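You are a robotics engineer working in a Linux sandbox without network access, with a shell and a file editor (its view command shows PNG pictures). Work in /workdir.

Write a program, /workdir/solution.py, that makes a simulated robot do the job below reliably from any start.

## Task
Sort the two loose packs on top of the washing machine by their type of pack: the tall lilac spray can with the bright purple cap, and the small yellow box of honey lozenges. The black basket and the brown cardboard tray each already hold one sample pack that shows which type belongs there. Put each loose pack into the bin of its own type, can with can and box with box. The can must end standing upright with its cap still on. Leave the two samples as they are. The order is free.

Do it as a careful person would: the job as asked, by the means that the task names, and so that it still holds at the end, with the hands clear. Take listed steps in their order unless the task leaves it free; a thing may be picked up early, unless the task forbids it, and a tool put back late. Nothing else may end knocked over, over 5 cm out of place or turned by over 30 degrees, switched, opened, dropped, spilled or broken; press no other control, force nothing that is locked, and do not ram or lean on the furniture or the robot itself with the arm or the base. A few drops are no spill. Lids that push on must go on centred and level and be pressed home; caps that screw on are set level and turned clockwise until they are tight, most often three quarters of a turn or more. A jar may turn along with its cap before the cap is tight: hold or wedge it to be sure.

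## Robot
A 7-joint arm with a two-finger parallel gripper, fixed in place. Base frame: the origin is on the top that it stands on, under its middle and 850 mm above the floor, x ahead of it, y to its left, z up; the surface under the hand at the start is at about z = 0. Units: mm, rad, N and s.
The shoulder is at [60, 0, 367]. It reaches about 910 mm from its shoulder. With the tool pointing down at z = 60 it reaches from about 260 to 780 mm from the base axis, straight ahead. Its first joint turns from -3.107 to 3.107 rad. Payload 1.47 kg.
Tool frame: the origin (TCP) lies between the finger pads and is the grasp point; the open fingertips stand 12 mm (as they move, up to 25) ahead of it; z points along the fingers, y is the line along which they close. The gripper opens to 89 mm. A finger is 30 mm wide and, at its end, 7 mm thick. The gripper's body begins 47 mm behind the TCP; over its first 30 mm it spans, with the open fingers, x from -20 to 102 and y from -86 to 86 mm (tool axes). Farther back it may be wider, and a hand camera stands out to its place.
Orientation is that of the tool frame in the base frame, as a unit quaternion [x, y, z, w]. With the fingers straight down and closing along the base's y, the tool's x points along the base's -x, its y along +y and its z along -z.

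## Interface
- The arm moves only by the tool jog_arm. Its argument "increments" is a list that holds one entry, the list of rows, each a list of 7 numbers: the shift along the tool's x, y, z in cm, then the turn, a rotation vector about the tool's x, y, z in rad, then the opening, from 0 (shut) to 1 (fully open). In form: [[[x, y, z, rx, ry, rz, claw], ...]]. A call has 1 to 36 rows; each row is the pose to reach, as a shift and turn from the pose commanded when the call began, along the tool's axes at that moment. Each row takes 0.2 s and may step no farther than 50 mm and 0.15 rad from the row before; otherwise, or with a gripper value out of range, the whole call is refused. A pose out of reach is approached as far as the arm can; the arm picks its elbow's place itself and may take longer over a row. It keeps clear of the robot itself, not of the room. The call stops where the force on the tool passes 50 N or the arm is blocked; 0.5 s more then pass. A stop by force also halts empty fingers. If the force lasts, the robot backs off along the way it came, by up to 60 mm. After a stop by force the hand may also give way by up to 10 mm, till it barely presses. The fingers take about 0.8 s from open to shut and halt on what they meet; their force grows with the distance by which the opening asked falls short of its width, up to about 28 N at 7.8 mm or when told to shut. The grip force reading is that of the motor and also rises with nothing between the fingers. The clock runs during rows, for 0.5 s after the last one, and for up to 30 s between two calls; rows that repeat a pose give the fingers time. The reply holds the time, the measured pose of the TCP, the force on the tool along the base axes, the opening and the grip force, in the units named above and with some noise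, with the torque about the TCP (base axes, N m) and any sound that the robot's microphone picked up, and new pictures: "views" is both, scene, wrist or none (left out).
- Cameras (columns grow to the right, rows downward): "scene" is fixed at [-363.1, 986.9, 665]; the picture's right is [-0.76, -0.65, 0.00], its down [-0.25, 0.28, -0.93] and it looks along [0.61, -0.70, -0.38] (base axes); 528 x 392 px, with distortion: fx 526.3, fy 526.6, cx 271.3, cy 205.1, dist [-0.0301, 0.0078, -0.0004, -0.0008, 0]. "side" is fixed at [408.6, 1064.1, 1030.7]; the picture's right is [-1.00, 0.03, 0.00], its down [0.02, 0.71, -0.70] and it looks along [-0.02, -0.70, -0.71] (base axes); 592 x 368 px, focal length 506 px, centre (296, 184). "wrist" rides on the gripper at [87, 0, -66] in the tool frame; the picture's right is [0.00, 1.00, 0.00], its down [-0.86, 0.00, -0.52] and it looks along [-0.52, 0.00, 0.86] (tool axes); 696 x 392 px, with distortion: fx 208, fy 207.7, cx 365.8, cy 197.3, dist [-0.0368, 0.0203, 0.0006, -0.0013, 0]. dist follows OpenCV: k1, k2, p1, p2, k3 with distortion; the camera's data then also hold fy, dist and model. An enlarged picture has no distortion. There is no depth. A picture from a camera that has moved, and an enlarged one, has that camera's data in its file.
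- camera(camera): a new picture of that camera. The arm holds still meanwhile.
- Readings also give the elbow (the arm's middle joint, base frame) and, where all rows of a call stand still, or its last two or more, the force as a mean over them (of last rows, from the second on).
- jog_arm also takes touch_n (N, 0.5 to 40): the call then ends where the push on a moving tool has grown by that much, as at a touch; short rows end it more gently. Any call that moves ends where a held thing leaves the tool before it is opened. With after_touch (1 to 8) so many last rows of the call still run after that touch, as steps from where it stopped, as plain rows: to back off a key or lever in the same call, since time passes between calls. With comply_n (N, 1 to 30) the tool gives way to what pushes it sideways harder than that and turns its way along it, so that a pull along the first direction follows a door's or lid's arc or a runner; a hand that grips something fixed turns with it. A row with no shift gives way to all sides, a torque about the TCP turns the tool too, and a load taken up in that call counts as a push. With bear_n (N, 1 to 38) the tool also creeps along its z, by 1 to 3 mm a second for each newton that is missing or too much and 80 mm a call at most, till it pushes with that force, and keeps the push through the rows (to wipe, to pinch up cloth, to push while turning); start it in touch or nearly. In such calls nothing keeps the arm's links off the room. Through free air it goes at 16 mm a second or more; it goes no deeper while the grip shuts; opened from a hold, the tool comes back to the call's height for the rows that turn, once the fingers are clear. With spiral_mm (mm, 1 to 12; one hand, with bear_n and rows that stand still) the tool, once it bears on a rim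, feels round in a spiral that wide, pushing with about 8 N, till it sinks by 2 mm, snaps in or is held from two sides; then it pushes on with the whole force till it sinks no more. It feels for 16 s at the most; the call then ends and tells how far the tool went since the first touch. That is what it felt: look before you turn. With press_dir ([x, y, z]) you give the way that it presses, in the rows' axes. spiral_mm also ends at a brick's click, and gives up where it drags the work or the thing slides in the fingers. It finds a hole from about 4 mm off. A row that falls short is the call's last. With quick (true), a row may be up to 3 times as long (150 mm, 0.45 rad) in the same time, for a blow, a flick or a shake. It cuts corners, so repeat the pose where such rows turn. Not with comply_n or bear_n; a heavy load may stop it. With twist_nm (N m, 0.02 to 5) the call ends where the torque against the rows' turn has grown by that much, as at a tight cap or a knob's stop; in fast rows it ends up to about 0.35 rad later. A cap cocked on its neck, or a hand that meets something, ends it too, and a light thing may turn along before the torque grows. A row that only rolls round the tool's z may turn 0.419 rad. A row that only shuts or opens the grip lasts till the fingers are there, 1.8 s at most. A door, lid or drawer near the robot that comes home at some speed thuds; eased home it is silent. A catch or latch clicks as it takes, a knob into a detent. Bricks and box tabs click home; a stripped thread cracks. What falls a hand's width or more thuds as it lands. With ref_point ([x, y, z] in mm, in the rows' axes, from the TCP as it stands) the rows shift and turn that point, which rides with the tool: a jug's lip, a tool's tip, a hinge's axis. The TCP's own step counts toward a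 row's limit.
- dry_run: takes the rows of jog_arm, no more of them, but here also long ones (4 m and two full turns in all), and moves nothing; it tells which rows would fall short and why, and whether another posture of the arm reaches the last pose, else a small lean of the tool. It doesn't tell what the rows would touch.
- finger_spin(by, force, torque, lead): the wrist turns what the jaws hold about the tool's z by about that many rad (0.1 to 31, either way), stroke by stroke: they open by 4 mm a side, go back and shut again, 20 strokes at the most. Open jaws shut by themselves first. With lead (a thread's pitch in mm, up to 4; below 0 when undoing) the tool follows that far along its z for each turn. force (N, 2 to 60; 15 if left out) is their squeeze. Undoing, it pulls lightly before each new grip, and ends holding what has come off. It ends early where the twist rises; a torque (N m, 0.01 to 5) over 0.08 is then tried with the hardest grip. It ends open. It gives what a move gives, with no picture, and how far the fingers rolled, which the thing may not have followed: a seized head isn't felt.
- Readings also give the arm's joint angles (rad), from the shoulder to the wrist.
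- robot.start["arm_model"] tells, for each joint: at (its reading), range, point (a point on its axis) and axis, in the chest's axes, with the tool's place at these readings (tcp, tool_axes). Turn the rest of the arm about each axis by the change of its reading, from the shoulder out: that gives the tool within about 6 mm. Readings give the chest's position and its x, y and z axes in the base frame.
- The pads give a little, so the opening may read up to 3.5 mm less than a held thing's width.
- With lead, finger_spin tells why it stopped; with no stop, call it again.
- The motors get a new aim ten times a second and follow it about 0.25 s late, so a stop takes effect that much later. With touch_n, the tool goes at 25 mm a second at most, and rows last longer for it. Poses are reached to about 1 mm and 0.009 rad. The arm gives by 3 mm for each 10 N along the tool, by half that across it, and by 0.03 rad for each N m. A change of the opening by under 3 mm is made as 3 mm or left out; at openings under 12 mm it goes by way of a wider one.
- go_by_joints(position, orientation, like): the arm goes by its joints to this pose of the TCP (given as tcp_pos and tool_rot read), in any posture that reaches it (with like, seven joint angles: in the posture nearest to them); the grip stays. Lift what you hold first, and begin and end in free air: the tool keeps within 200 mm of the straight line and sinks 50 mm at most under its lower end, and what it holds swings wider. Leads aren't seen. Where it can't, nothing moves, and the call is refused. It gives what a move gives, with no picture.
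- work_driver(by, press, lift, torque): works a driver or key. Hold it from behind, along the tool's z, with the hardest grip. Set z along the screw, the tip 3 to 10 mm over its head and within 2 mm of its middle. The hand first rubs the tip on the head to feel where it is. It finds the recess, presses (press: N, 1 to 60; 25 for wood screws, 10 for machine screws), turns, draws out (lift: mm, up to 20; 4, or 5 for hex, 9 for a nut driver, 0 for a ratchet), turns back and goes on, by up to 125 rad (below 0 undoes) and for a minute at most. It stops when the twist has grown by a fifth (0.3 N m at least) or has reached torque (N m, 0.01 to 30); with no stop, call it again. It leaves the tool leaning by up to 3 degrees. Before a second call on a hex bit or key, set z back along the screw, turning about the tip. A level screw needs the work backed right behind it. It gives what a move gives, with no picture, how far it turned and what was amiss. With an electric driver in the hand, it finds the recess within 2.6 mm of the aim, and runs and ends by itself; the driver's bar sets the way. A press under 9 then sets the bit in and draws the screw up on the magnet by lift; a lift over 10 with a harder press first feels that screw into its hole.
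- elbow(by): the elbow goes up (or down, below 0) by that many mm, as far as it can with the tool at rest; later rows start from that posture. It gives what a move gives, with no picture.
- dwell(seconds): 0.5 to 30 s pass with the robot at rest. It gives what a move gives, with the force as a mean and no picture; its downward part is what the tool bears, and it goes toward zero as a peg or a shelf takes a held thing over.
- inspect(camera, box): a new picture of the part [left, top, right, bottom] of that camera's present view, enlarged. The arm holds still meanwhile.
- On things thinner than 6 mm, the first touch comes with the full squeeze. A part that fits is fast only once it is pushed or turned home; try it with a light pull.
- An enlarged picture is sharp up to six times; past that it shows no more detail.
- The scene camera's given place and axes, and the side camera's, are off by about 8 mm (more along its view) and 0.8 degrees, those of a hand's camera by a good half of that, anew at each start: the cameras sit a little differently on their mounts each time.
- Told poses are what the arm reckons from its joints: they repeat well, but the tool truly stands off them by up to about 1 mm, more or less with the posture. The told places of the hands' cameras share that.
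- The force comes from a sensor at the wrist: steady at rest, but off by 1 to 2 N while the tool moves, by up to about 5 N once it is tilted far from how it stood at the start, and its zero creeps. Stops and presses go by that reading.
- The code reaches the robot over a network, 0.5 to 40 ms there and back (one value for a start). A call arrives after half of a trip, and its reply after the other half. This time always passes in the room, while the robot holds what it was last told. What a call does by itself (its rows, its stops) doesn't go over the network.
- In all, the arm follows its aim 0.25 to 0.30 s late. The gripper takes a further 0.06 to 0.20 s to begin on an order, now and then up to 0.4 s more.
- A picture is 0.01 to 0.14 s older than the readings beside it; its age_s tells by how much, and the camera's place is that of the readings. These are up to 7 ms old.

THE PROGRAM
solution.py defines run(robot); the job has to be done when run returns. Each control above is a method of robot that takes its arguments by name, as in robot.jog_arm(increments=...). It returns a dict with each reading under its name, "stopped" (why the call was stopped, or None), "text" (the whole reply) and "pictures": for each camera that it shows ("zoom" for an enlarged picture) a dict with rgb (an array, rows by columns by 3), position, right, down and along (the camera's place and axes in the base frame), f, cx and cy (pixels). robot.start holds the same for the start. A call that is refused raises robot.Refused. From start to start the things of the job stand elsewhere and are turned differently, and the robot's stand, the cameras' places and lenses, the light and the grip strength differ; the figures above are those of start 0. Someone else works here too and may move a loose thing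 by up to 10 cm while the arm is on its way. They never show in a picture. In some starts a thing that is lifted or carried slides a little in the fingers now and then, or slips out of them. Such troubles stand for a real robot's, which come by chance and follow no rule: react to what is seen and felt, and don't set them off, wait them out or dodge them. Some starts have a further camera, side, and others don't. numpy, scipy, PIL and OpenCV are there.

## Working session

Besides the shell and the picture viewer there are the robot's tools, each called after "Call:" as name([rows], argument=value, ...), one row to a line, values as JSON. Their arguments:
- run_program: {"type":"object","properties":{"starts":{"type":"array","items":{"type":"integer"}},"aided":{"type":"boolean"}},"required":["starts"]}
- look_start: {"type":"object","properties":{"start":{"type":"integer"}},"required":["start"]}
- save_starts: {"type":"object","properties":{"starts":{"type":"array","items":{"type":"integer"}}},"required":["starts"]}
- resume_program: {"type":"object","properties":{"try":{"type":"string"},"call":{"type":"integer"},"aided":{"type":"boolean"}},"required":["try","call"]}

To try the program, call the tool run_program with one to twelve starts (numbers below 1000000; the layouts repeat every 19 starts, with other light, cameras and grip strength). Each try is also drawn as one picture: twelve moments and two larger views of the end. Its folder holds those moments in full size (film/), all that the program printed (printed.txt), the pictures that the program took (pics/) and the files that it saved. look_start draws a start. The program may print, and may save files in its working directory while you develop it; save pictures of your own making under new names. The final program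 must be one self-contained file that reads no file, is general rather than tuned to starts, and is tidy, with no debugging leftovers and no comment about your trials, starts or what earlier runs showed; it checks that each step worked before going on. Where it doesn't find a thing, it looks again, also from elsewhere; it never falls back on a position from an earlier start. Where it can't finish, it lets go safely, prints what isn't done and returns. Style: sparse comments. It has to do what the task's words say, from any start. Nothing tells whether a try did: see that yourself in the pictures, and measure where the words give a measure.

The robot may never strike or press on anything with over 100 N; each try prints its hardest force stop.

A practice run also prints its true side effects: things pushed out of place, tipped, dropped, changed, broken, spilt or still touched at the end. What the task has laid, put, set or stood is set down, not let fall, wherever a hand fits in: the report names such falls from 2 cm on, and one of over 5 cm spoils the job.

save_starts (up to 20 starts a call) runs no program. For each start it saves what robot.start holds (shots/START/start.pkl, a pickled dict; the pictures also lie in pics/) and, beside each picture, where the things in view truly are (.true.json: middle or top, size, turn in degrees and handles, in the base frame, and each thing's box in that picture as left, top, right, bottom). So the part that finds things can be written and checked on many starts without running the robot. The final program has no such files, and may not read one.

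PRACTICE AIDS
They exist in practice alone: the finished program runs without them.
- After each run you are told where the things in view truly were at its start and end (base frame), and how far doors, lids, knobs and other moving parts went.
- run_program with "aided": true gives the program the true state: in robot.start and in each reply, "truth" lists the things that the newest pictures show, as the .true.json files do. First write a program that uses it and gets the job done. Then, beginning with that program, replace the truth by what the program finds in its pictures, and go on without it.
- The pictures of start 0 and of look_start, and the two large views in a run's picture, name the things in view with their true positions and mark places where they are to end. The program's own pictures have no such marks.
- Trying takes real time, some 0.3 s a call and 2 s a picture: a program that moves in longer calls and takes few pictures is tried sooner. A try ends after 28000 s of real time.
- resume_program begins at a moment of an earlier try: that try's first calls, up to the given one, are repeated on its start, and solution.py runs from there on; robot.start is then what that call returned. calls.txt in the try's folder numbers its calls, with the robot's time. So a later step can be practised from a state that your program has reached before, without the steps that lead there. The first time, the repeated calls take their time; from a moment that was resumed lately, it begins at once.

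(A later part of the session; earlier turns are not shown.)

```bash
cd /workdir && ls && wc -l src/*.py && cat build.sh mk.sh && cat tracing.txt
```

```text
a_arm.old
aided.py
an1.py
an2.py
an3.py
b_world.old
build.sh
carve.pkl
carve.py
carve2.py
carve3.py
col.py
d1.py
d10.py
d11.py
d12.py
d2.py
d3.py
d4.py
d5.py
d6.py
d7.py
d8.py
d9.py
data.py
dev.py
e0a.txt
e0b.txt
e1a.txt
e1b.txt
ev.py
ev67.py
exp1.py
exp2.py
exp3.py
exp4.py
f1.txt
f2.txt
final_v1.txt
fk.py
gb.py
h1.py
h2.py
h3.py
iktest.py
kin.py
lay.py
lib.py
lib_before.txt
libv1.py
lt.py
lv.py
m1.png
m2.png
m3.png
m4.png
m5.png
mc.py
mk.sh
mkaided.py
mont.py
ov1.py
ov2.py
ov3.py
p1.txt
p2.txt
pdiag.py
pdiag_names.py
pics
pt2.py
ptest.py
r1.txt
r2.txt
rp.py
runs
shots
shp.py
shp2.py
shp3.py
solution.py
sph.py
sq.py
sq2.txt
src
src.bak1
src.bak2
src.bak3
src.bak4
st.py
start0
summ.py
summ2.py
tr.sh
tracing.txt
tw.py
ul.py
v10.py
v11.py
v7.py
v8.py
v9.py
vis.py
vox.pkl
  383 src/a_arm.py
  401 src/b_world.py
  474 src/c_sight.py
  118 src/d_motion.py
  339 src/e_job.py
 1715 total
cd /workdir; cat src/[a-z]_*.py > lib.py
cd /workdir; bash build.sh; (cat lib.py; sed "s/__NOSIDE__/${1:-0}/;s/__DROP__/${2:-0}/" tracing.txt) > solution.py; python -c "import solution"

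# ---- development tracing
import pickle as _pk,time as _tm
_LOG=[];_OUT=[]
def _p(*a):_OUT.append(' '.join(str(x) for x in a))
_look=Job.look;_upd=Scene.update
def _update(s,pics,q,w):
    import sys
    before=dict(s.poses);V=_upd(s,pics,q,w);tag=sys._getframe(2).f_code.co_name
    J={k:{**v,'rgb':cv2.imencode('.jpg',v['rgb'],[1,96,cv2.IMWRITE_JPEG_SAMPLING_FACTOR,cv2.IMWRITE_JPEG_SAMPLING_FACTOR_444])[1]} for k,v in pics.items()}
    _LOG.append(dict(tag=tag,q=q,width=w,pictures=J,held=s.held,before=before,poses=dict(s.poses),world=s.world,missed=set(s.missed),sighted=set(s.sighted)))
    ch=['%s%.0f'%(n,np.linalg.norm(s.poses[n][3]-before[n][3])) if n in before else '+'+n for n in SHAPES if n in s.poses and len(_LOG)>1 and (n not in before or np.linalg.norm(s.poses[n][3]-before[n][3])>5)]
    _p('look',len(_LOG)-1,tag,'tcp',tool_pose(q)[3].round(),'w',w,*ch,'missed',*s.missed,'unsighted',*(set(SHAPES)-s.sighted),('grip %s %s'%(s.poses[s.held][3].round(1),s.poses[s.held][2].round(2))) if s.held else '')
    return V
Scene.update=_update
_bp=Job.best_plan
def _best(s,pack,site,*a,**k):
    t=_tm.time();p=_bp(s,pack,site,*a,**k);_p('plan',pack,site,'%.0fs'%(_tm.time()-t),p and 'cost %.0f (%.0f %.0f)'%(p.cost,p.pick.cost,p.place.cost));return p
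Job.best_plan=_best
_jog=Arm.jog
_ST={'dropped':set()}
def _j(a,poses,**o):
    import sys,re
    job=_ST.get('job');g=_ST['rng']
    if __DROP__ and job and job.scene.held and job.scene.held not in _ST['dropped'] and sys._getframe(1).f_code.co_name=='follow' and g.random()<0.55:
        _ST['dropped'].add(job.scene.held);k=int(g.integers(len(poses)));keep=a.opening
        if k:_jog(a,poses[:k],**o)
        a.opening=a.width+6;_jog(a,poses[k:k+4],**o);a.wait(.5);a.opening=keep;_jog(a,np.array([a.tool]*2));return 'injected drop'
    r=_jog(a,poses,**o);snd=re.findall(r'[^\n]*(?:sound|thud|click|crack)[^\n]*',a.reading['text'])
    _CALLS.append('%d %s t%s n%d %s w%s f%s %s %s'%(len(_LOG)-1,[sys._getframe(k).f_code.co_name for k in (1,2,3)],a.reading['time'],len(poses),a.tool[3].round(),a.width,a.reading['force'],r or '',snd or '')+' q'+str(a.q.round(3).tolist()))
    if r or snd or len(poses)==2 and np.allclose(poses[0],poses[1]) or 'bear_n' in o:_p('  jog t',a.reading['time'],a.tool[3].round(1),'aim',poses[-1][3].round(1),'w',a.width,a.reading['grasp_force'],'f',a.reading['force'],(r or '')[:60],*[x[:80] for x in snd])
    return r
_CALLS=[];_init=Job.__init__
def _i(s,robot):
    _ST['rng']=np.random.default_rng(int(robot.start['pictures']['scene']['rgb'].sum()));_init(s,robot);_ST['job']=s
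Job.__init__=_i
Arm.jog=_j
_sw=Arm.swivel
def _swv(a,posture):
    q0=a.q
    try:return _sw(a,posture)
    finally:
        if np.abs(a.q-q0).max()>0 or abs((posture-q0)@swivel_direction(q0[None])[0])>=0.1:_CALLS.append('   swivel t%s %s -> %s aim %s %s'%(a.reading['time'],q0.round(2).tolist(),a.q.round(3).tolist(),posture.round(2).tolist(),a.reading['stopped'] or ''))
Arm.swivel=_swv
_fo=Arm.follow
def _fol(a,path,space,*x,**o):
    _PATHS.append((len(_LOG),path,space.solids,space.opening));return _fo(a,path,space,*x,**o)
Arm.follow=_fol
_PATHS=[]
_rc=Job.recover
def _rec(s):
    import sys,traceback;_p('!!',sys.exc_info()[1],[f.name for f in traceback.extract_tb(sys.exc_info()[2])][2:]);_rc(s)
Job.recover=_rec
_run=run
def run(robot):
    if __NOSIDE__:robot.start['pictures'].pop('side',None)
    try:_run(robot)
    finally:_pk.dump(_PATHS,open('paths.pkl','wb'));_pk.dump(_LOG,open('ulog.pkl','wb'));open('jogs.txt','w').write('\n'.join(_CALLS)+'\n');open('trace.txt','w').write('\n'.join(_OUT)+'\n')
```

```bash
cd /workdir && cat src/a_arm.py src/b_world.py
```

```text
"""Sort the loose spray can and lozenge box into the bins that hold their samples.

Lengths are in mm. A pose is a 4 x 3 array whose rows are its x, y, z axes and its origin.
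"""
import itertools
from contextlib import suppress
from dataclasses import dataclass, field

import cv2
import numpy as np
from scipy.spatial import ConvexHull
from scipy.spatial.transform import Rotation

# ---------------------------------------------------------------- poses and kinematics

UP = np.array([0.0, 0.0, 1.0])
JOINT_OFFSETS = [(60, 367), (0, 0), (0, 293), (52.5, 0), (-77.5, 342.5), (0, 0), (-76, 97)]
FLANGE_TO_TCP = 149.8
JOINT_LOW = np.array([-3.054, -2.024, -3.054, -0.052, -3.054, -1.658, -3.054])
JOINT_HIGH = np.array([3.054, 2.059, 3.054, 3.159, 3.054, 3.106, 3.054])
FULL_OPENING = 88.8


def unit(v):
    return v / np.maximum(np.linalg.norm(v, axis=-1, keepdims=True), 1e-9)


def wrap(angle, period=2 * np.pi):
    return (angle + period / 2) % period - period / 2


def heading(angle):
    return np.stack([np.cos(angle), np.sin(angle), np.zeros_like(angle)], -1)


def yaw_of(pose):
    return np.arctan2(pose[..., 0, 1], pose[..., 0, 0])


def make_pose(x, z, origin):
    x, z, origin = np.broadcast_arrays(x, z, origin)
    return np.stack([x, np.cross(z, x), z, origin], -2).astype(float)


def level_pose(x, y, yaw, z=0.0):
    return make_pose(heading(np.asarray(yaw, float)), UP, np.stack(np.broadcast_arrays(x, y, z), -1))


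def to_world(points, pose):
    return points @ pose[..., :3, :] + pose[..., 3:, :]


def to_local(points, pose):
    return (points - pose[..., 3:, :]) @ np.swapaxes(pose[..., :3, :], -1, -2)


def compose(inner, outer):
    pose = inner @ outer[..., :3, :]
    pose[..., 3, :] += outer[..., 3, :]
    return pose


def invert(pose):
    axes = np.swapaxes(pose[..., :3, :], -1, -2)
    return np.concatenate([axes, -pose[..., 3:, :] @ axes], -2)


def shifted(pose, by):
    pose = pose.copy()
    pose[..., 3, :] += by
    return pose


def turn_between(a, b):
    return Rotation.from_matrix(np.swapaxes(b[..., :3, :], -1, -2) @ a[..., :3, :]).as_rotvec()


def moved(pose, shift, turn):
    axes = pose[..., :3, :] @ np.swapaxes(Rotation.from_rotvec(turn).as_matrix(), -1, -2)
    return np.concatenate([axes, (pose[..., 3, :] + shift)[..., None, :]], -2)


def link_poses(q):
    """Poses of the seven links for each row of joint angles; the last one is the tool's."""
    poses = np.empty((len(q), 7, 4, 3))
    cos, sin = np.cos(q), np.sin(q)
    x, y, z = np.eye(3)
    origin = np.zeros(3)
    for j, (dx, dz) in enumerate(JOINT_OFFSETS):
        origin = origin + dx * x + dz * z
        c, s = cos[:, j, None], sin[:, j, None]
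        if j % 2:
            x, z = c * x - s * z, s * x + c * z
        else:
            x, y = c * x + s * y, c * y - s * x
        for row, value in enumerate((x, y, z, origin)):
            poses[:, j, row] = value
    poses[:, 6, :2] *= -1
    poses[:, 6, 3] += FLANGE_TO_TCP * z
    return poses


def jacobian(links):
    axes = links[:, range(7), [2, 1, 2, 1, 2, 1, 2]]
    levers = (links[:, 6:, 3] - links[:, :, 3]) / 300
    return np.concatenate([np.cross(axes, levers), axes], -1)


def dexterity(links):
    """Zero at singular postures, where a small move of the tool can throw the elbow round."""
    jac = jacobian(links)
    return np.sqrt(np.abs(np.linalg.det(np.swapaxes(jac, 1, 2) @ jac)))


def tool_pose(q):
    return link_poses(np.reshape(q, (-1, 7)))[:, 6].reshape(*np.shape(q)[:-1], 4, 3)


def joint_step(q, target, damping=1e-5):
    """The smallest joint motion towards a tool pose, which is how the arm follows rows, and the miss."""
    links = link_poses(q)
    tool, jac = links[:, 6], jacobian(links)
    turn = 0.5 * np.cross(tool[:, :3], target[..., :3, :]).sum(1)
    error = np.concatenate([(target[..., 3, :] - tool[:, 3]) / 300, turn], -1)
    gram = np.swapaxes(jac, 1, 2) @ jac + damping * np.eye(6)
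    miss = np.abs(error).max(1) + ((tool[:, :3] * target[..., :3, :]).sum((1, 2)) < 1)
    return (jac @ np.linalg.solve(gram, error[..., None]))[..., 0], miss


def swivel_direction(q):
    """The joint motion that leaves the tool at rest."""
    jac = jacobian(link_poses(q))
    return unit(np.stack([(-1) ** j * np.linalg.det(np.delete(jac, j, 1)) for j in range(7)], -1))


# ---------------------------------------------------------------- shapes for clearance


def chain(radius, *points, gap=None):
    balls = [(*points[0], radius)]
        count = int(np.ceil(np.linalg.norm(np.subtract(b, a)) / (gap or 1.1 * radius)))
        balls += [(*p, radius) for p in np.linspace(a, b, count + 1)[1:]]
    return balls


ARM_BALLS = [np.array(balls, float) for balls in (
    chain(50, (0, 0, 0)),
    chain(49, (0, 70, 0), (0, 70, 105), (0, 40, 135), (0, 0, 160)),
    chain(47, (0, 0, -90), (2, 12, -45), (12, 30, -22), (52, 34, 0), (52, 0, 0)),
    chain(46, (3, -69, -3), (-80, -67, 80), (-78, 10, 85), (-78, 0, 165)),
    chain(40, (0, -5, -135), (0, -45, -85), (0, -52, 0)),
    chain(45, (0, 8, 1), (-79, 0, 1), (-76, 0, 40)))]


def finger_reach(opening):
    return np.interp(opening, (24, 53, 89), (25, 22, 12))


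def hand_balls(opening):
    tip = finger_reach(opening)
    knuckle = np.interp(opening, (0, 24, 53, 89), (53, 64, 76, 86))
    knuckle_z = np.interp(opening, (24, 53, 89), (-45, -53, -68))
    balls = [(0, 0, -165, 42), (0, -48, -165, 15), (-42, 0, -96, 27), (92, 0, -76, 22), (58, 0, -103, 13)]
    for side in (-1, 1):
        pad = side * (opening / 2 + 5)
        balls += [(0, 16 * side, -122, 39), (0, 27 * side, -88, 33), (0, 37 * side, -64, 21),
                  (0, 12 * side, -64, 21), (0, side * (knuckle - 8), knuckle_z, 10),
                  (0, side * (knuckle + opening / 2) / 2, (knuckle_z + tip - 38) / 2, 13),
                  (0, pad + 5 * side, tip - 38, 14), (0, pad, tip - 20, 13),
                  (-9, pad, tip - 6, 7.5), (9, pad, tip - 6, 7.5)]
    return np.array(balls, float)


def solid(pose, half, z_range, corner=0.0, taper=0.0, wall=0.0, margin=0.0):
    """An upright prism with rounded corners; hollow if it has a wall thickness."""
    return (*pose[3, :2], *pose[0, :2], half[0] - corner, half[1] - corner, corner,
            *z_range, taper, wall / 2, margin)


def solid_gaps(points, radii, solids):
    """Smallest gap between each set of balls and each solid."""
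    x, y, z = np.ascontiguousarray(np.moveaxis(points, -1, 0), np.float32)
    radii = np.asarray(radii, np.float32)
    gaps = np.empty((len(points), len(solids)), np.float32)
    for k, values in enumerate(solids):
        cx, cy, cos, sin, hx, hy, corner, low, high, taper, wall, margin = map(float, values)
        u = np.abs((x - cx) * cos + (y - cy) * sin) - hx
        v = np.abs((y - cy) * cos - (x - cx) * sin) - hy
        side = box_distance(u, v) - corner
        if taper:
            side += taper * np.maximum(high - z, 0)
        if wall:
            side = np.abs(side + wall) - wall
        gaps[:, k] = (box_distance(side, np.maximum(z - high, low - z)) - radii).min(1) - margin
    return gaps


def box_distance(u, v):
    a, b = np.maximum(u, 0), np.maximum(v, 0)
    return np.sqrt(a * a + b * b) + np.minimum(np.maximum(u, v), 0)


def ball_gaps(a, radii_a, b, radii_b):
    square = (a * a).sum(-1)[:, :, None] + (b * b).sum(-1)[:, None] - 2 * a @ np.swapaxes(b, 1, 2)
    return (np.sqrt(np.maximum(square, 0)) - radii_a[:, None] - radii_b).min((1, 2))


PLATE = solid(level_pose(0, 32, 0), (141, 170), (0, 100))
MAST = solid(level_pose(-105, 160, 0), (33, 33), (0, 2000), 33)
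COLUMN = solid(level_pose(60, 0, 0), (52, 52), (0, 370), 52)
TABLE = solid(level_pose(0, 0, 0), (3000, 3000), (-1000, 0))

# ---------------------------------------------------------------- motion planning

COMFORT = 25.0
SOFT_LOW = JOINT_LOW + [0.12, 0.12, 0.12, 0.5, 0.12, 0.12, 0.06]
SOFT_HIGH = JOINT_HIGH - [0.12, 0.12, 0.12, 0.08, 0.12, 0.12, 0.06]
MM_PER_RAD_TO_LIMIT = np.array([100, 100, 100, 100, 100, 100, 150])
MM_PER_DEXTERITY = 35
JOINT_WEIGHT = np.array([1.2, 1.2, 1.0, 1.0, 0.7, 0.7, 0.45])
NO_GRIP = level_pose(0, 0, 0)


class NoWay(Exception):
    def __str__(self):
        return "no clear motion was found"


@dataclass
class Space:
    """What the arm, with its present opening and load, has to keep clear of."""
    solids: list
    opening: float
    load: np.ndarray = None
    keep_level: bool = False
    arm_solids: list = field(default_factory=list)
    load_solids: list = field(default_factory=list)

    def __post_init__(self):
        self.balls = ARM_BALLS + [hand_balls(self.opening)]

    def hand_gaps(self, tool):
        hand = self.balls[6]
        return solid_gaps(to_world(hand[:, :3], tool), hand[:, 3], self.solids + [PLATE, COLUMN, TABLE])

    def gaps(self, q, grip=NO_GRIP):
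        """Clearances in mm for joint angles of any shape; grips go with its first axis."""
        flat = q.reshape(-1, 7)
        links = link_poses(flat)
        points = [to_world(balls[:, :3], links[:, j]) for j, balls in enumerate(self.balls)]

        def part(a, b):
            return np.concatenate(points[a:b], 1), np.concatenate([x[:, 3] for x in self.balls[a:b]])

        gaps = [solid_gaps(*part(1, 6), self.solids + self.arm_solids + [TABLE]) - 6,
                solid_gaps(*part(6, 7), self.solids + [TABLE]),
                solid_gaps(*part(1, 7), [MAST]) - 12,
                solid_gaps(*part(3, 7), [PLATE, COLUMN]) - 5,
                ball_gaps(*part(0, 2), *part(4, 7)) - 8,
                ball_gaps(*part(2, 4), *part(6, 7)) - 8,
                ball_gaps(*part(4, 5), points[6][:, 2:], self.balls[6][2:, 3]) - 5,
                np.minimum(flat - SOFT_LOW, SOFT_HIGH - flat) * MM_PER_RAD_TO_LIMIT,
                MM_PER_DEXTERITY * dexterity(links)]
        if self.load is not None:
            load = to_world(self.load[:, :3], compose(spread(grip, len(flat)), links[:, 6])), self.load[:, 3]
            gaps += [solid_gaps(*load, self.solids + self.load_solids + [PLATE, COLUMN, MAST]),
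                     ball_gaps(*part(0, 5), *load) - 10]
        return np.column_stack(gaps).reshape(*q.shape[:-1], -1)

    def rate(self, paths, grips=NO_GRIP, leaving=False):
        """Cost of joint paths by how tight they are; when leaving, a gap may begin below zero."""
        gaps = self.gaps(paths, grips)
        floor = np.minimum(gaps[:, :1] - 1.5, 0) if leaving else 0
        tight = tightness(gaps)
        travel = 300 * np.linalg.norm(np.diff(paths, axis=1) * JOINT_WEIGHT, axis=-1)
        risk = 3 * (tight[:, 1:] * travel).sum(1) + 600 * tight.max(1)
        return np.where((gaps > floor).all((1, 2)), risk + travel.sum(1), np.inf)


def spread(grips, count):
    grips = grips.reshape(-1, 4, 3)
    return grips.repeat(count // len(grips), 0)


def tightness(gaps):
    return (np.maximum(1 - gaps / COMFORT, 0) ** 2 + 2 * np.maximum(1 - gaps / 10, 0) ** 2).sum(-1)


def joint_distance(a, b):
    return 300 * np.linalg.norm((a - b) * JOINT_WEIGHT, axis=-1)


def solve_postures(targets, near, rng):
    """One posture for each tool pose, from random guesses about the given one, and which are valid."""
    q = near + rng.normal(size=(len(targets), 7)) * rng.choice([0.3, 0.8, 1.6], (len(targets), 1))
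    for damping in np.geomspace(0.05, 1e-4, 16):
        q[:, ::2] = wrap(q[:, ::2])
        q[:, 1::2] = np.clip(q, SOFT_LOW + 0.1, SOFT_HIGH - 0.1)[:, 1::2]
        step, miss = joint_step(q, targets, damping)
        q += step / np.maximum(np.abs(step).max(1, keepdims=True) / 0.7, 1)
    return q, (miss < 0.004) & (q > SOFT_LOW).all(1) & (q < SOFT_HIGH).all(1)


def track(q, poses):
    """Joint paths that the arm takes through rows of tool poses, and how far it can follow them."""
    path, sound = [q], [np.ones(len(q), bool)]
    for target in np.swapaxes(poses, 0, 1):
        for _ in range(2):
            step, miss = joint_step(q, target)
            q = q + np.clip(step, -0.5, 0.5)
        sound.append(sound[-1] & (miss < 0.02) & (np.abs(q - path[-1]).max(1) < 0.3))
        path.append(q)
    return np.stack(path, 1), np.stack(sound, 1)


def straight_poses(start, end, steps):
    shift, turn = end[..., 3, :] - start[..., 3, :], turn_between(start, end)
    return np.stack([moved(start, shift * k / steps, turn * k / steps) for k in range(1, steps + 1)], -3)


def slide(space, q, targets, grips=NO_GRIP, steps=7, leaving=False):
    """Where straight moves of the tool end, and their cost."""
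    paths, sound = track(q, straight_poses(tool_pose(q), targets, steps))
    return paths[:, -1], np.where(sound[:, -1], space.rate(paths, grips, leaving), np.inf)


def connect(space, starts, goals, grips, rng, knots=14, rounds=16):
    """Bend joint paths away from everything near; returns them finely divided, with their costs."""
    n, inner = len(goals), np.arange(knots)
    starts = np.broadcast_to(starts, goals.shape)
    share = np.linspace(0, 1, knots + 2)[:, None]
    bulge = rng.normal(size=(n, 1, 7)) * rng.choice([0.0, 0.25, 0.5], (n, 1, 1))
    paths = starts[:, None] + share * (goals - starts)[:, None] + np.sin(np.pi * share) * bulge
    ends = tool_pose(paths[:, [0, -1]])[:, :, 3]
    line = (ends[:, :1] + share[1:-1] * (ends[:, 1:] - ends[:, :1]))[:, :, None]

    def lean(tool):
        held = compose(spread(grips, tool.size // 12), tool.reshape(-1, 4, 3))
        return held[:, 2, :2].reshape(*tool.shape[:-2], 2) * space.keep_level

    for limit in np.geomspace(0.35, 0.04, rounds):
        probes = paths[:, 1:-1, None] + 0.01 * np.eye(8, 7, -1)
        tool = tool_pose(probes)
        gaps = space.gaps(probes, grips)
        active = gaps[:, :, :1] < 40
        strain = np.concatenate([active * (40 - gaps) / 28, 2.5 * lean(tool),
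                                 (tool[..., 3, :] - line) / (700 if space.load is None else 300)], -1)
        slope = (strain[:, :, 1:] - strain[:, :, :1]) / 0.01
        swivel = swivel_direction(((paths[:, 1:] + paths[:, :-1]) / 2).reshape(-1, 7)).reshape(n, -1, 7, 1)
        metric = (knots + 1) * (np.diag(JOINT_WEIGHT ** 2) + 3 * swivel * np.swapaxes(swivel, 2, 3))
        pull = (metric @ np.diff(paths, axis=1)[..., None])[..., 0]
        gradient = (slope @ strain[:, :, 0, :, None])[..., 0] + pull[:, :-1] - pull[:, 1:]
        hessian = np.zeros((n, knots, knots, 7, 7))
        hessian[:, inner, inner] = (slope @ np.swapaxes(slope, 2, 3) + metric[:, 1:] + metric[:, :-1]
                                    + 0.4 / limit * np.eye(7))
        hessian[:, inner[1:], inner[:-1]] = hessian[:, inner[:-1], inner[1:]] = -metric[:, 1:-1]
        hessian = np.swapaxes(hessian, 2, 3).reshape(n, 7 * knots, 7 * knots)
        step = np.linalg.solve(hessian, gradient.reshape(n, -1, 1))
        step /= np.maximum(np.abs(step).max(1, keepdims=True) / limit, 1)
        paths[:, 1:-1] -= step.reshape(n, knots, 7)

    paths = divide(paths, 5)
    level = np.linalg.norm(lean(tool_pose(paths)), axis=-1).max(1) < 0.4
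    return paths, np.where(level, space.rate(paths, grips, leaving=True), np.inf)
< truncated lines 366-514 >
...head
        tools.append(make_pose(np.cos(tilt) * ahead + np.sin(tilt) * up, along, tips - finger_reach(width) * along))
        costs.append(300 * abs(tilt) + 7 * (35 - depth) ** 2)
    return invert(np.array(tools)), np.array(costs), width


def twins(pack, pose):
    """Poses in which the pack may be taken: those that look the same, and a box rocked by the fingers."""
    if pack == "can":
        return compose(level_pose(0, 0, np.radians(range(0, 360, 5))), pose)
    tall = np.argmax(np.abs(pose[:3, 2]))
    poses = [pose, moved(pose, 0, np.pi * pose[tall])]
    if tall == 1:
        return np.array(poses)
    rock = np.cross(pose[1], UP)
    return np.array([moved(p, 20 * np.cross(UP, rock) * angle + 8 * abs(angle) * UP, rock * angle)
                     for p in poses for angle in (0, -0.13, 0.13, -0.26, 0.26)])


def resting_ways(pack, site):
    """Poses in which the pack may be set down, and their costs; on the washer it is to be taken again."""
    if pack == "box":
        ways = np.array(stances(pack) + [moved(pose, 0, [np.pi, 0, 0]) for pose in stances(pack)])
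        return ways, np.tile((0, 0 if site in BINS else 8000, 0), 2)
    upright, lying = stances(pack)
    ways = np.array([upright] if site in BINS else [upright, lying, moved(lying, 0, [np.pi, 0, 0])])
    return ways, 8000 * (ways[:, 2, 2] < 0.5)


def within_reach(tool):
    return np.linalg.norm(tool[:, 3] - 247 * tool[:, 2] - [60, 0, 367], axis=1) < 720


def draw(score, group, count, rng, softness):
    """Indices of entries with a low score, spread over the groups."""
    usable = np.flatnonzero(np.isfinite(score))
    if not len(usable):
        return usable
    score, group = score[usable], group[usable]
    lowest = np.full(group.max() + 1, np.inf)
    np.minimum.at(lowest, group, score)
    weight = np.exp((lowest[group] - score) / softness)
    weight *= np.exp((score.min() - lowest[group]) / 1500) / np.bincount(group, weight)[group]
    return rng.choice(usable, count, p=weight / weight.sum())


@dataclass
class Visits:
    """Ways to a contact pose and away from it, as the postures before, at and after it."""
    before: np.ndarray
    at: np.ndarray
    after: np.ndarray
    grip: np.ndarray
    cost: np.ndarray

    def __getitem__(self, i):
        return Visits(self.before[i], self.at[i], self.after[i], self.grip[i], self.cost[i])


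@dataclass
class Plan:
    handling: "Handling"
    cost: float
    grip: np.ndarray
    travel: np.ndarray
    pick: Visits
    carry: np.ndarray
    place: Visits


class Handling:
    """Plans how one pack gets from where it is into a bin, or onto the washer's free top."""

    def __init__(self, world, pack, site, width, rng):
        self.world, self.pack, self.site, self.width, self.rng = world, pack, site, width, rng
        if site in BINS:
            self.floor, self.half = shifted(world[site], BIN_FLOOR * UP), BINS[site].half
            self.rise = BINS[site].height + OVER_RIM - BIN_FLOOR
        else:
            self.floor, self.half, self.rise = washer_top(world), WASHER_HALF, 50
        balls, near = load_balls(pack), obstacles(world, 1, [pack])
        opening = min(width + APPROACH_PLAY[pack], FULL_OPENING)
        self.travel = Space(obstacles(world, 10, hollow=False), opening)
        self.approach = Space(near, opening, arm_solids=[thing_solid(pack, world[pack], 5)])
        self.hold = Space(near, width, balls)
        self.carry = Space(obstacles(world, 7, [pack]), width, balls, pack == "can" and is_upright(world[pack]),
                           load_solids=[TABLE])
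        self.release = Space(near, min(width + RELEASE_PLAY[pack], FULL_OPENING))

    def hand_cost(self, space, tools):
        cost = np.full(len(tools), np.inf)
        usable = within_reach(tools) & (tools[:, 2, 2] < 0.02)
        gaps = space.hand_gaps(tools[usable])
        cost[usable] = np.where(gaps.min(1) > 0, 1500 * tightness(gaps), np.inf)
        return cost

    def postures(self, space, tools, near):
        if not len(tools):
            raise NoWay
        q, valid = solve_postures(tools, near, self.rng)
        valid &= space.gaps(q).min(1) > 0
        if not valid.any():
            raise NoWay
        return q[valid], valid

    def picks(self, near, grips, grip_cost, count):
        poses = twins(self.pack, self.world[self.pack])
        grip, twin = np.indices((len(grips), len(poses))).reshape(2, -1)
        tools = compose(invert(grips[grip]), poses[twin])
        cost = grip_cost[grip] + 3000 * np.abs(tools[:, 1, 2])
        drawn = draw(cost + self.hand_cost(self.approach, tools), grip, count, self.rng, 600)
        q, valid = self.postures(self.approach, tools[drawn], near)
        grip, tools, cost = grip[drawn[valid]], tools[drawn[valid]], cost[drawn[valid]]
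        standoff = self.rng.choice(STANDOFFS, (len(q), 1))
        before, way_in = slide(self.approach, q, shifted(tools, -standoff * tools[:, 2]))
        slant = self.rng.choice([0, 0, 0.25, 0.7], len(q))
        lift = UP + slant[:, None] * heading(self.rng.uniform(-np.pi, np.pi, len(q)))
        lift *= self.rng.choice(LIFTS, (len(q), 1))
        after, way_out = slide(self.hold, q, shifted(tools, lift), grips[grip], leaving=True)
        ends = self.travel.rate(before[:, None]) + self.carry.rate(after[:, None], grips[grip])
        return Visits(before, q, after, grip, cost + way_in + way_out + ends + 1500 * slant)

    def rests(self, grips, count):
        """Tool poses that set the pack down with room to spare, their grips and their costs."""
        rng, balls = self.rng, load_balls(self.pack)
        ways, way_cost = resting_ways(self.pack, self.site)
        grip, way = np.indices((len(grips), len(ways))).reshape(2, -1)
        downward = np.flatnonzero(compose(invert(grips[grip]), ways[way])[:, 2, 2] < 0.02)
        if not len(downward):
            raise NoWay
        drawn = rng.choice(downward, 12 * count)
        grip, way = grip[drawn], way[drawn]
        spots = rng.uniform(-1, 1, (len(grip), 3)) * [*np.subtract(self.half, 45), np.pi]
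        solids = obstacles(self.world, 1, [self.pack], hollow=self.site in BINS) + [PLATE]
        for size, jitter in ((3 * count, 1.0), (3 * count, 0.4), (count, 0.0)):
            rests = compose(ways[way], compose(level_pose(*spots.T), self.floor))
            tools = compose(invert(grips[grip]), rests)
            room = solid_gaps(to_world(balls[:, :3], rests), balls[:, 3], solids).min(1)
            room = np.minimum(room, (self.half - np.abs(spots[:, :2])).min(1))
            cost = way_cost[way] + 1500 * tightness(room[:, None] / ROOMINESS.get((self.pack, self.site), 3))
            score = np.where(room > 4, cost + self.hand_cost(self.release, tools), np.inf)
            sector = (wrap(spots[:, 2]) // (np.pi / 4) + 4).astype(int)
            drawn = draw(score - way_cost[way], 9 * (len(ways) * grip + way) + sector, size, rng, 200)
            if not len(drawn):
                raise NoWay
            grip, way = grip[drawn], way[drawn]
            spots = spots[drawn] + rng.normal(size=(size, 3)) * [6, 6, 0.1] * jitter
        return tools[drawn], grip, cost[drawn]

    def places(self, near, grips, count):
        tools, grip, cost = self.rests(grips, count)
        q, valid = self.postures(self.release, tools, near)
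        tools, grip, cost, n = tools[valid], grip[valid], cost[valid], len(q)
        over = shifted(tools, self.rise * UP)
        back = -tools[:, 2]
        if self.pack == "box":
            back = unit(back + UP * self.rng.choice([0, 9], (n, 1)))
            lean = self.rng.choice([0, 0.2, 0.35, 0.5], (n, 1))
            away = yaw_of(self.world["taps"]) + self.rng.normal(0, 0.7, n)
            over = moved(over, 30 * lean * UP, lean * heading(away))
        before, way_in = slide(self.hold, q, over, grips[grip], steps=10)
        after, way_out = slide(self.release, q, shifted(tools, WITHDRAWAL * back))
        return Visits(before, q, after, grip, cost + way_in + way_out + self.carry.rate(before[:, None], grips[grip]))

    def plan(self, q, grips, grip_cost, inertia, count=2000):
        """The cheapest whole motion; inertia favours near postures. Without costs of grips, the pack is held."""
        if grip_cost is None:
            picks = Visits(q[None], q[None], q[None], np.zeros(1, int), np.zeros(1))
        else:
            picks = self.picks(q, grips, grip_cost, count)
        picks = picks[shortlist(picks.cost + inertia * joint_distance(picks.before, q), picks.at, 300, 20)]
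        used, picks.grip = np.unique(picks.grip, return_inverse=True)
        grips = grips[used]
        places = self.places(picks.after[self.rng.integers(len(picks.cost), size=count)], grips, count)
        i, j = np.nonzero((picks.grip[:, None] == places.grip) & np.isfinite(places.cost))
        length = joint_distance(picks.before[i], q) + joint_distance(picks.after[i], places.before[j])
        guess = picks.cost[i] + places.cost[j] + inertia * length
        best = shortlist(guess, np.hstack([picks.at[i], places.at[j]]), 16)
        picks, places = picks[i[best]], places[j[best]]
        carries, cost = connect(self.carry, picks.after, places.before, grips[picks.grip], self.rng)
        travels = carries[:, :1]
        if grip_cost is not None:
            travels, travel_cost = connect(self.travel, q, picks.before, NO_GRIP, self.rng)
            cost += travel_cost
        cost += picks.cost + places.cost
        k = shortlist(cost, places.at, 1)[0]
        return Plan(self, cost[k], grips[picks.grip[k]], travels[k], picks[k], carries[k], places[k])

    def descent(self, q, grip, way, withdrawal, count=300):
        """The pack's poses on its way down, moved a little to where the latest estimates leave most room."""
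        jitter = self.rng.normal(size=(count, 4)) * (6, 6, 0, 0.06) * self.rng.uniform(0, 1, (count, 1))
        way = [moved(pose, jitter[:, :3], jitter[:, 3:] * UP) for pose in way]
        q, cost = np.array([q] * count), 10 * np.linalg.norm(jitter, axis=1)
        for poses in way:
            tools = compose(invert(grip), poses)
            q, step_cost = slide(self.hold, q, tools, grip, leaving=True)
            cost += step_cost
        cost += slide(self.release, q, shifted(tools, withdrawal), leaving=True)[1]
        best = shortlist(cost, q, 1)[0]
        return [poses[best] for poses in way]


def way_out(world, held, q, width, rng, count=600):
    """The end of a straight move that brings the hand clear of everything; None if it is clear already."""
    load = load_balls(held) if held else None
    grip = compose(world[held], invert(tool_pose(q))) if held else NO_GRIP
    near = Space(obstacles(world, 1, [held]), width, load, load_solids=[TABLE])
    free = Space(obstacles(world, 10, [held], hollow=False), width if held else FULL_OPENING, load, load_solids=[TABLE])
    if free.gaps(q[None], grip).min() > 6:
        return None
    tool = tool_pose(q)
    biases = np.array([0 * UP, 30 * UP, -30 * tool[2], 3 * UP, -3 * tool[2]])
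    directions = unit(biases[rng.integers(len(biases), size=count)] + rng.normal(size=(count, 3)) * (1, 1, 0.4))
    targets = shifted(np.array([tool] * count), directions * rng.uniform(20, 170, (count, 1)))
    ends, cost = slide(near, np.array([q] * count), targets, grip, steps=12, leaving=True)
    cost += 3000 * tightness(free.gaps(ends, grip) - 8)
    return targets[np.argmin(cost)] if np.isfinite(cost).any() else None


def way_to_drag(world, pack, q, rng, count=2000):
    """A path to just over a hemmed-in pack, and the shift by which the fingertips may draw it into the open."""
    pose, balls, solids = world[pack], load_balls(pack), obstacles(world, 1, [pack])
    near, free = Space(solids, 0), Space(obstacles(world, 10, hollow=False), 0)
    ways = heading(rng.uniform(-np.pi, np.pi, count))
    if pack == "can":
        ways = np.sign(ways[:, :1]) * unit(pose[2] * (1, 1, 0))
    shifts = ways * rng.uniform(40, 130, (count, 1))
    room = np.array([solid_gaps(to_world(balls[:, :3], pose) + share * shifts[:, None], balls[:, 3], solids + [PLATE])
                     for share in np.linspace(0, 1, 8)]).min(2)
    along = unit(rng.normal(size=(count, 3)) * (0.5, 0.5, 0) - UP)
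    tools = make_pose(unit(np.cross(along, rng.normal(size=(count, 3)))), along, pose[3] * (1, 1, 2))
    tip = np.column_stack([np.clip(tools[:, :2, 2] / -0.15, -1, 1) * (15, 7), np.full(count, finger_reach(0))])
    tools = shifted(tools, -(tip[:, None] @ tools[:, :3])[:, 0])
    at, valid = solve_postures(tools, q, rng)
    valid &= (room > np.minimum(room[0] - 1, 4)).all(0)
    valid &= (np.abs(to_local(pose[3] + shifts, washer_top(world))[:, :2]) < WASHER_HALF).all(1)
    if not valid.any():
        raise NoWay
    at, tools, shifts = at[valid], tools[valid], shifts[valid]
    over, cost = slide(near, at, shifted(tools, DRAG_HOVER * UP))
    end, drag_cost = slide(near, at, shifted(tools, shifts))
    cost += drag_cost + slide(near, end, shifted(tools, shifts + DRAG_HOVER * UP))[1] + free.rate(over[:, None])
    cost += 1000 * tools[:, 2, 2] - 50 * np.minimum(room[-1, valid], 120)
    best = shortlist(cost + 1.5 * joint_distance(over, q), at, 10)
    paths, path_cost = connect(free, q, over[best], NO_GRIP, rng)
    k = shortlist(cost[best] + path_cost, at[best], 1)[0]
    return paths[k], free, shifts[best[k]]


def way_to_view(solids, q, opening, mount, points, worth, earlier, rng, count=1500):
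    """A path to a posture from which the wrist camera sees as much of the points' worth as it can."""
    space = Space(solids, opening)
    slope = rng.uniform(0.7, 1.55, (count, 1))
    along = heading(rng.uniform(-np.pi, np.pi, count)) * np.cos(slope) - UP * np.sin(slope)
    aim = np.average(points, 0, worth) + rng.normal(size=(count, 3)) * (60, 60, 0)
    cameras = make_pose(unit(np.cross(along, rng.normal(size=(count, 3)))), along,
                        aim - along * rng.uniform(280, 480, (count, 1)))
    goals, valid = solve_postures(compose(invert(mount), cameras), q, rng)
    goals, cameras = goals[valid], cameras[valid]
    if not len(goals):
        raise NoWay
    x, y, z = np.moveaxis(to_local(points, cameras), -1, 0)
    framed = (np.abs(x) < 1.3 * z) & (y > -0.8 * z) & (y < np.where(np.abs(x) < 0.3 * z, 0.6, 0.15) * z)
    sights = points[:, None] + np.linspace(0.1, 0.8, 12)[:, None] * (cameras[:, None, None, 3] - points[:, None])
    blocked = solid_gaps(sights.reshape(-1, 12, 3), np.zeros(12), [PLATE, COLUMN, MAST]).min(1) < 10
    cost = (framed & ~blocked.reshape(framed.shape)) @ -worth
    for position in earlier:
        cost += 10 * np.maximum(200 - np.linalg.norm(cameras[:, 3] - position, axis=1), 0)
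    best = shortlist(cost + space.rate(goals[:, None]) + 1.5 * joint_distance(goals, q), goals, 10)
    paths, path_cost = connect(space, q, goals[best], NO_GRIP, rng)
    return paths[shortlist(cost[best] + path_cost, goals[best], 1)[0]], space
```

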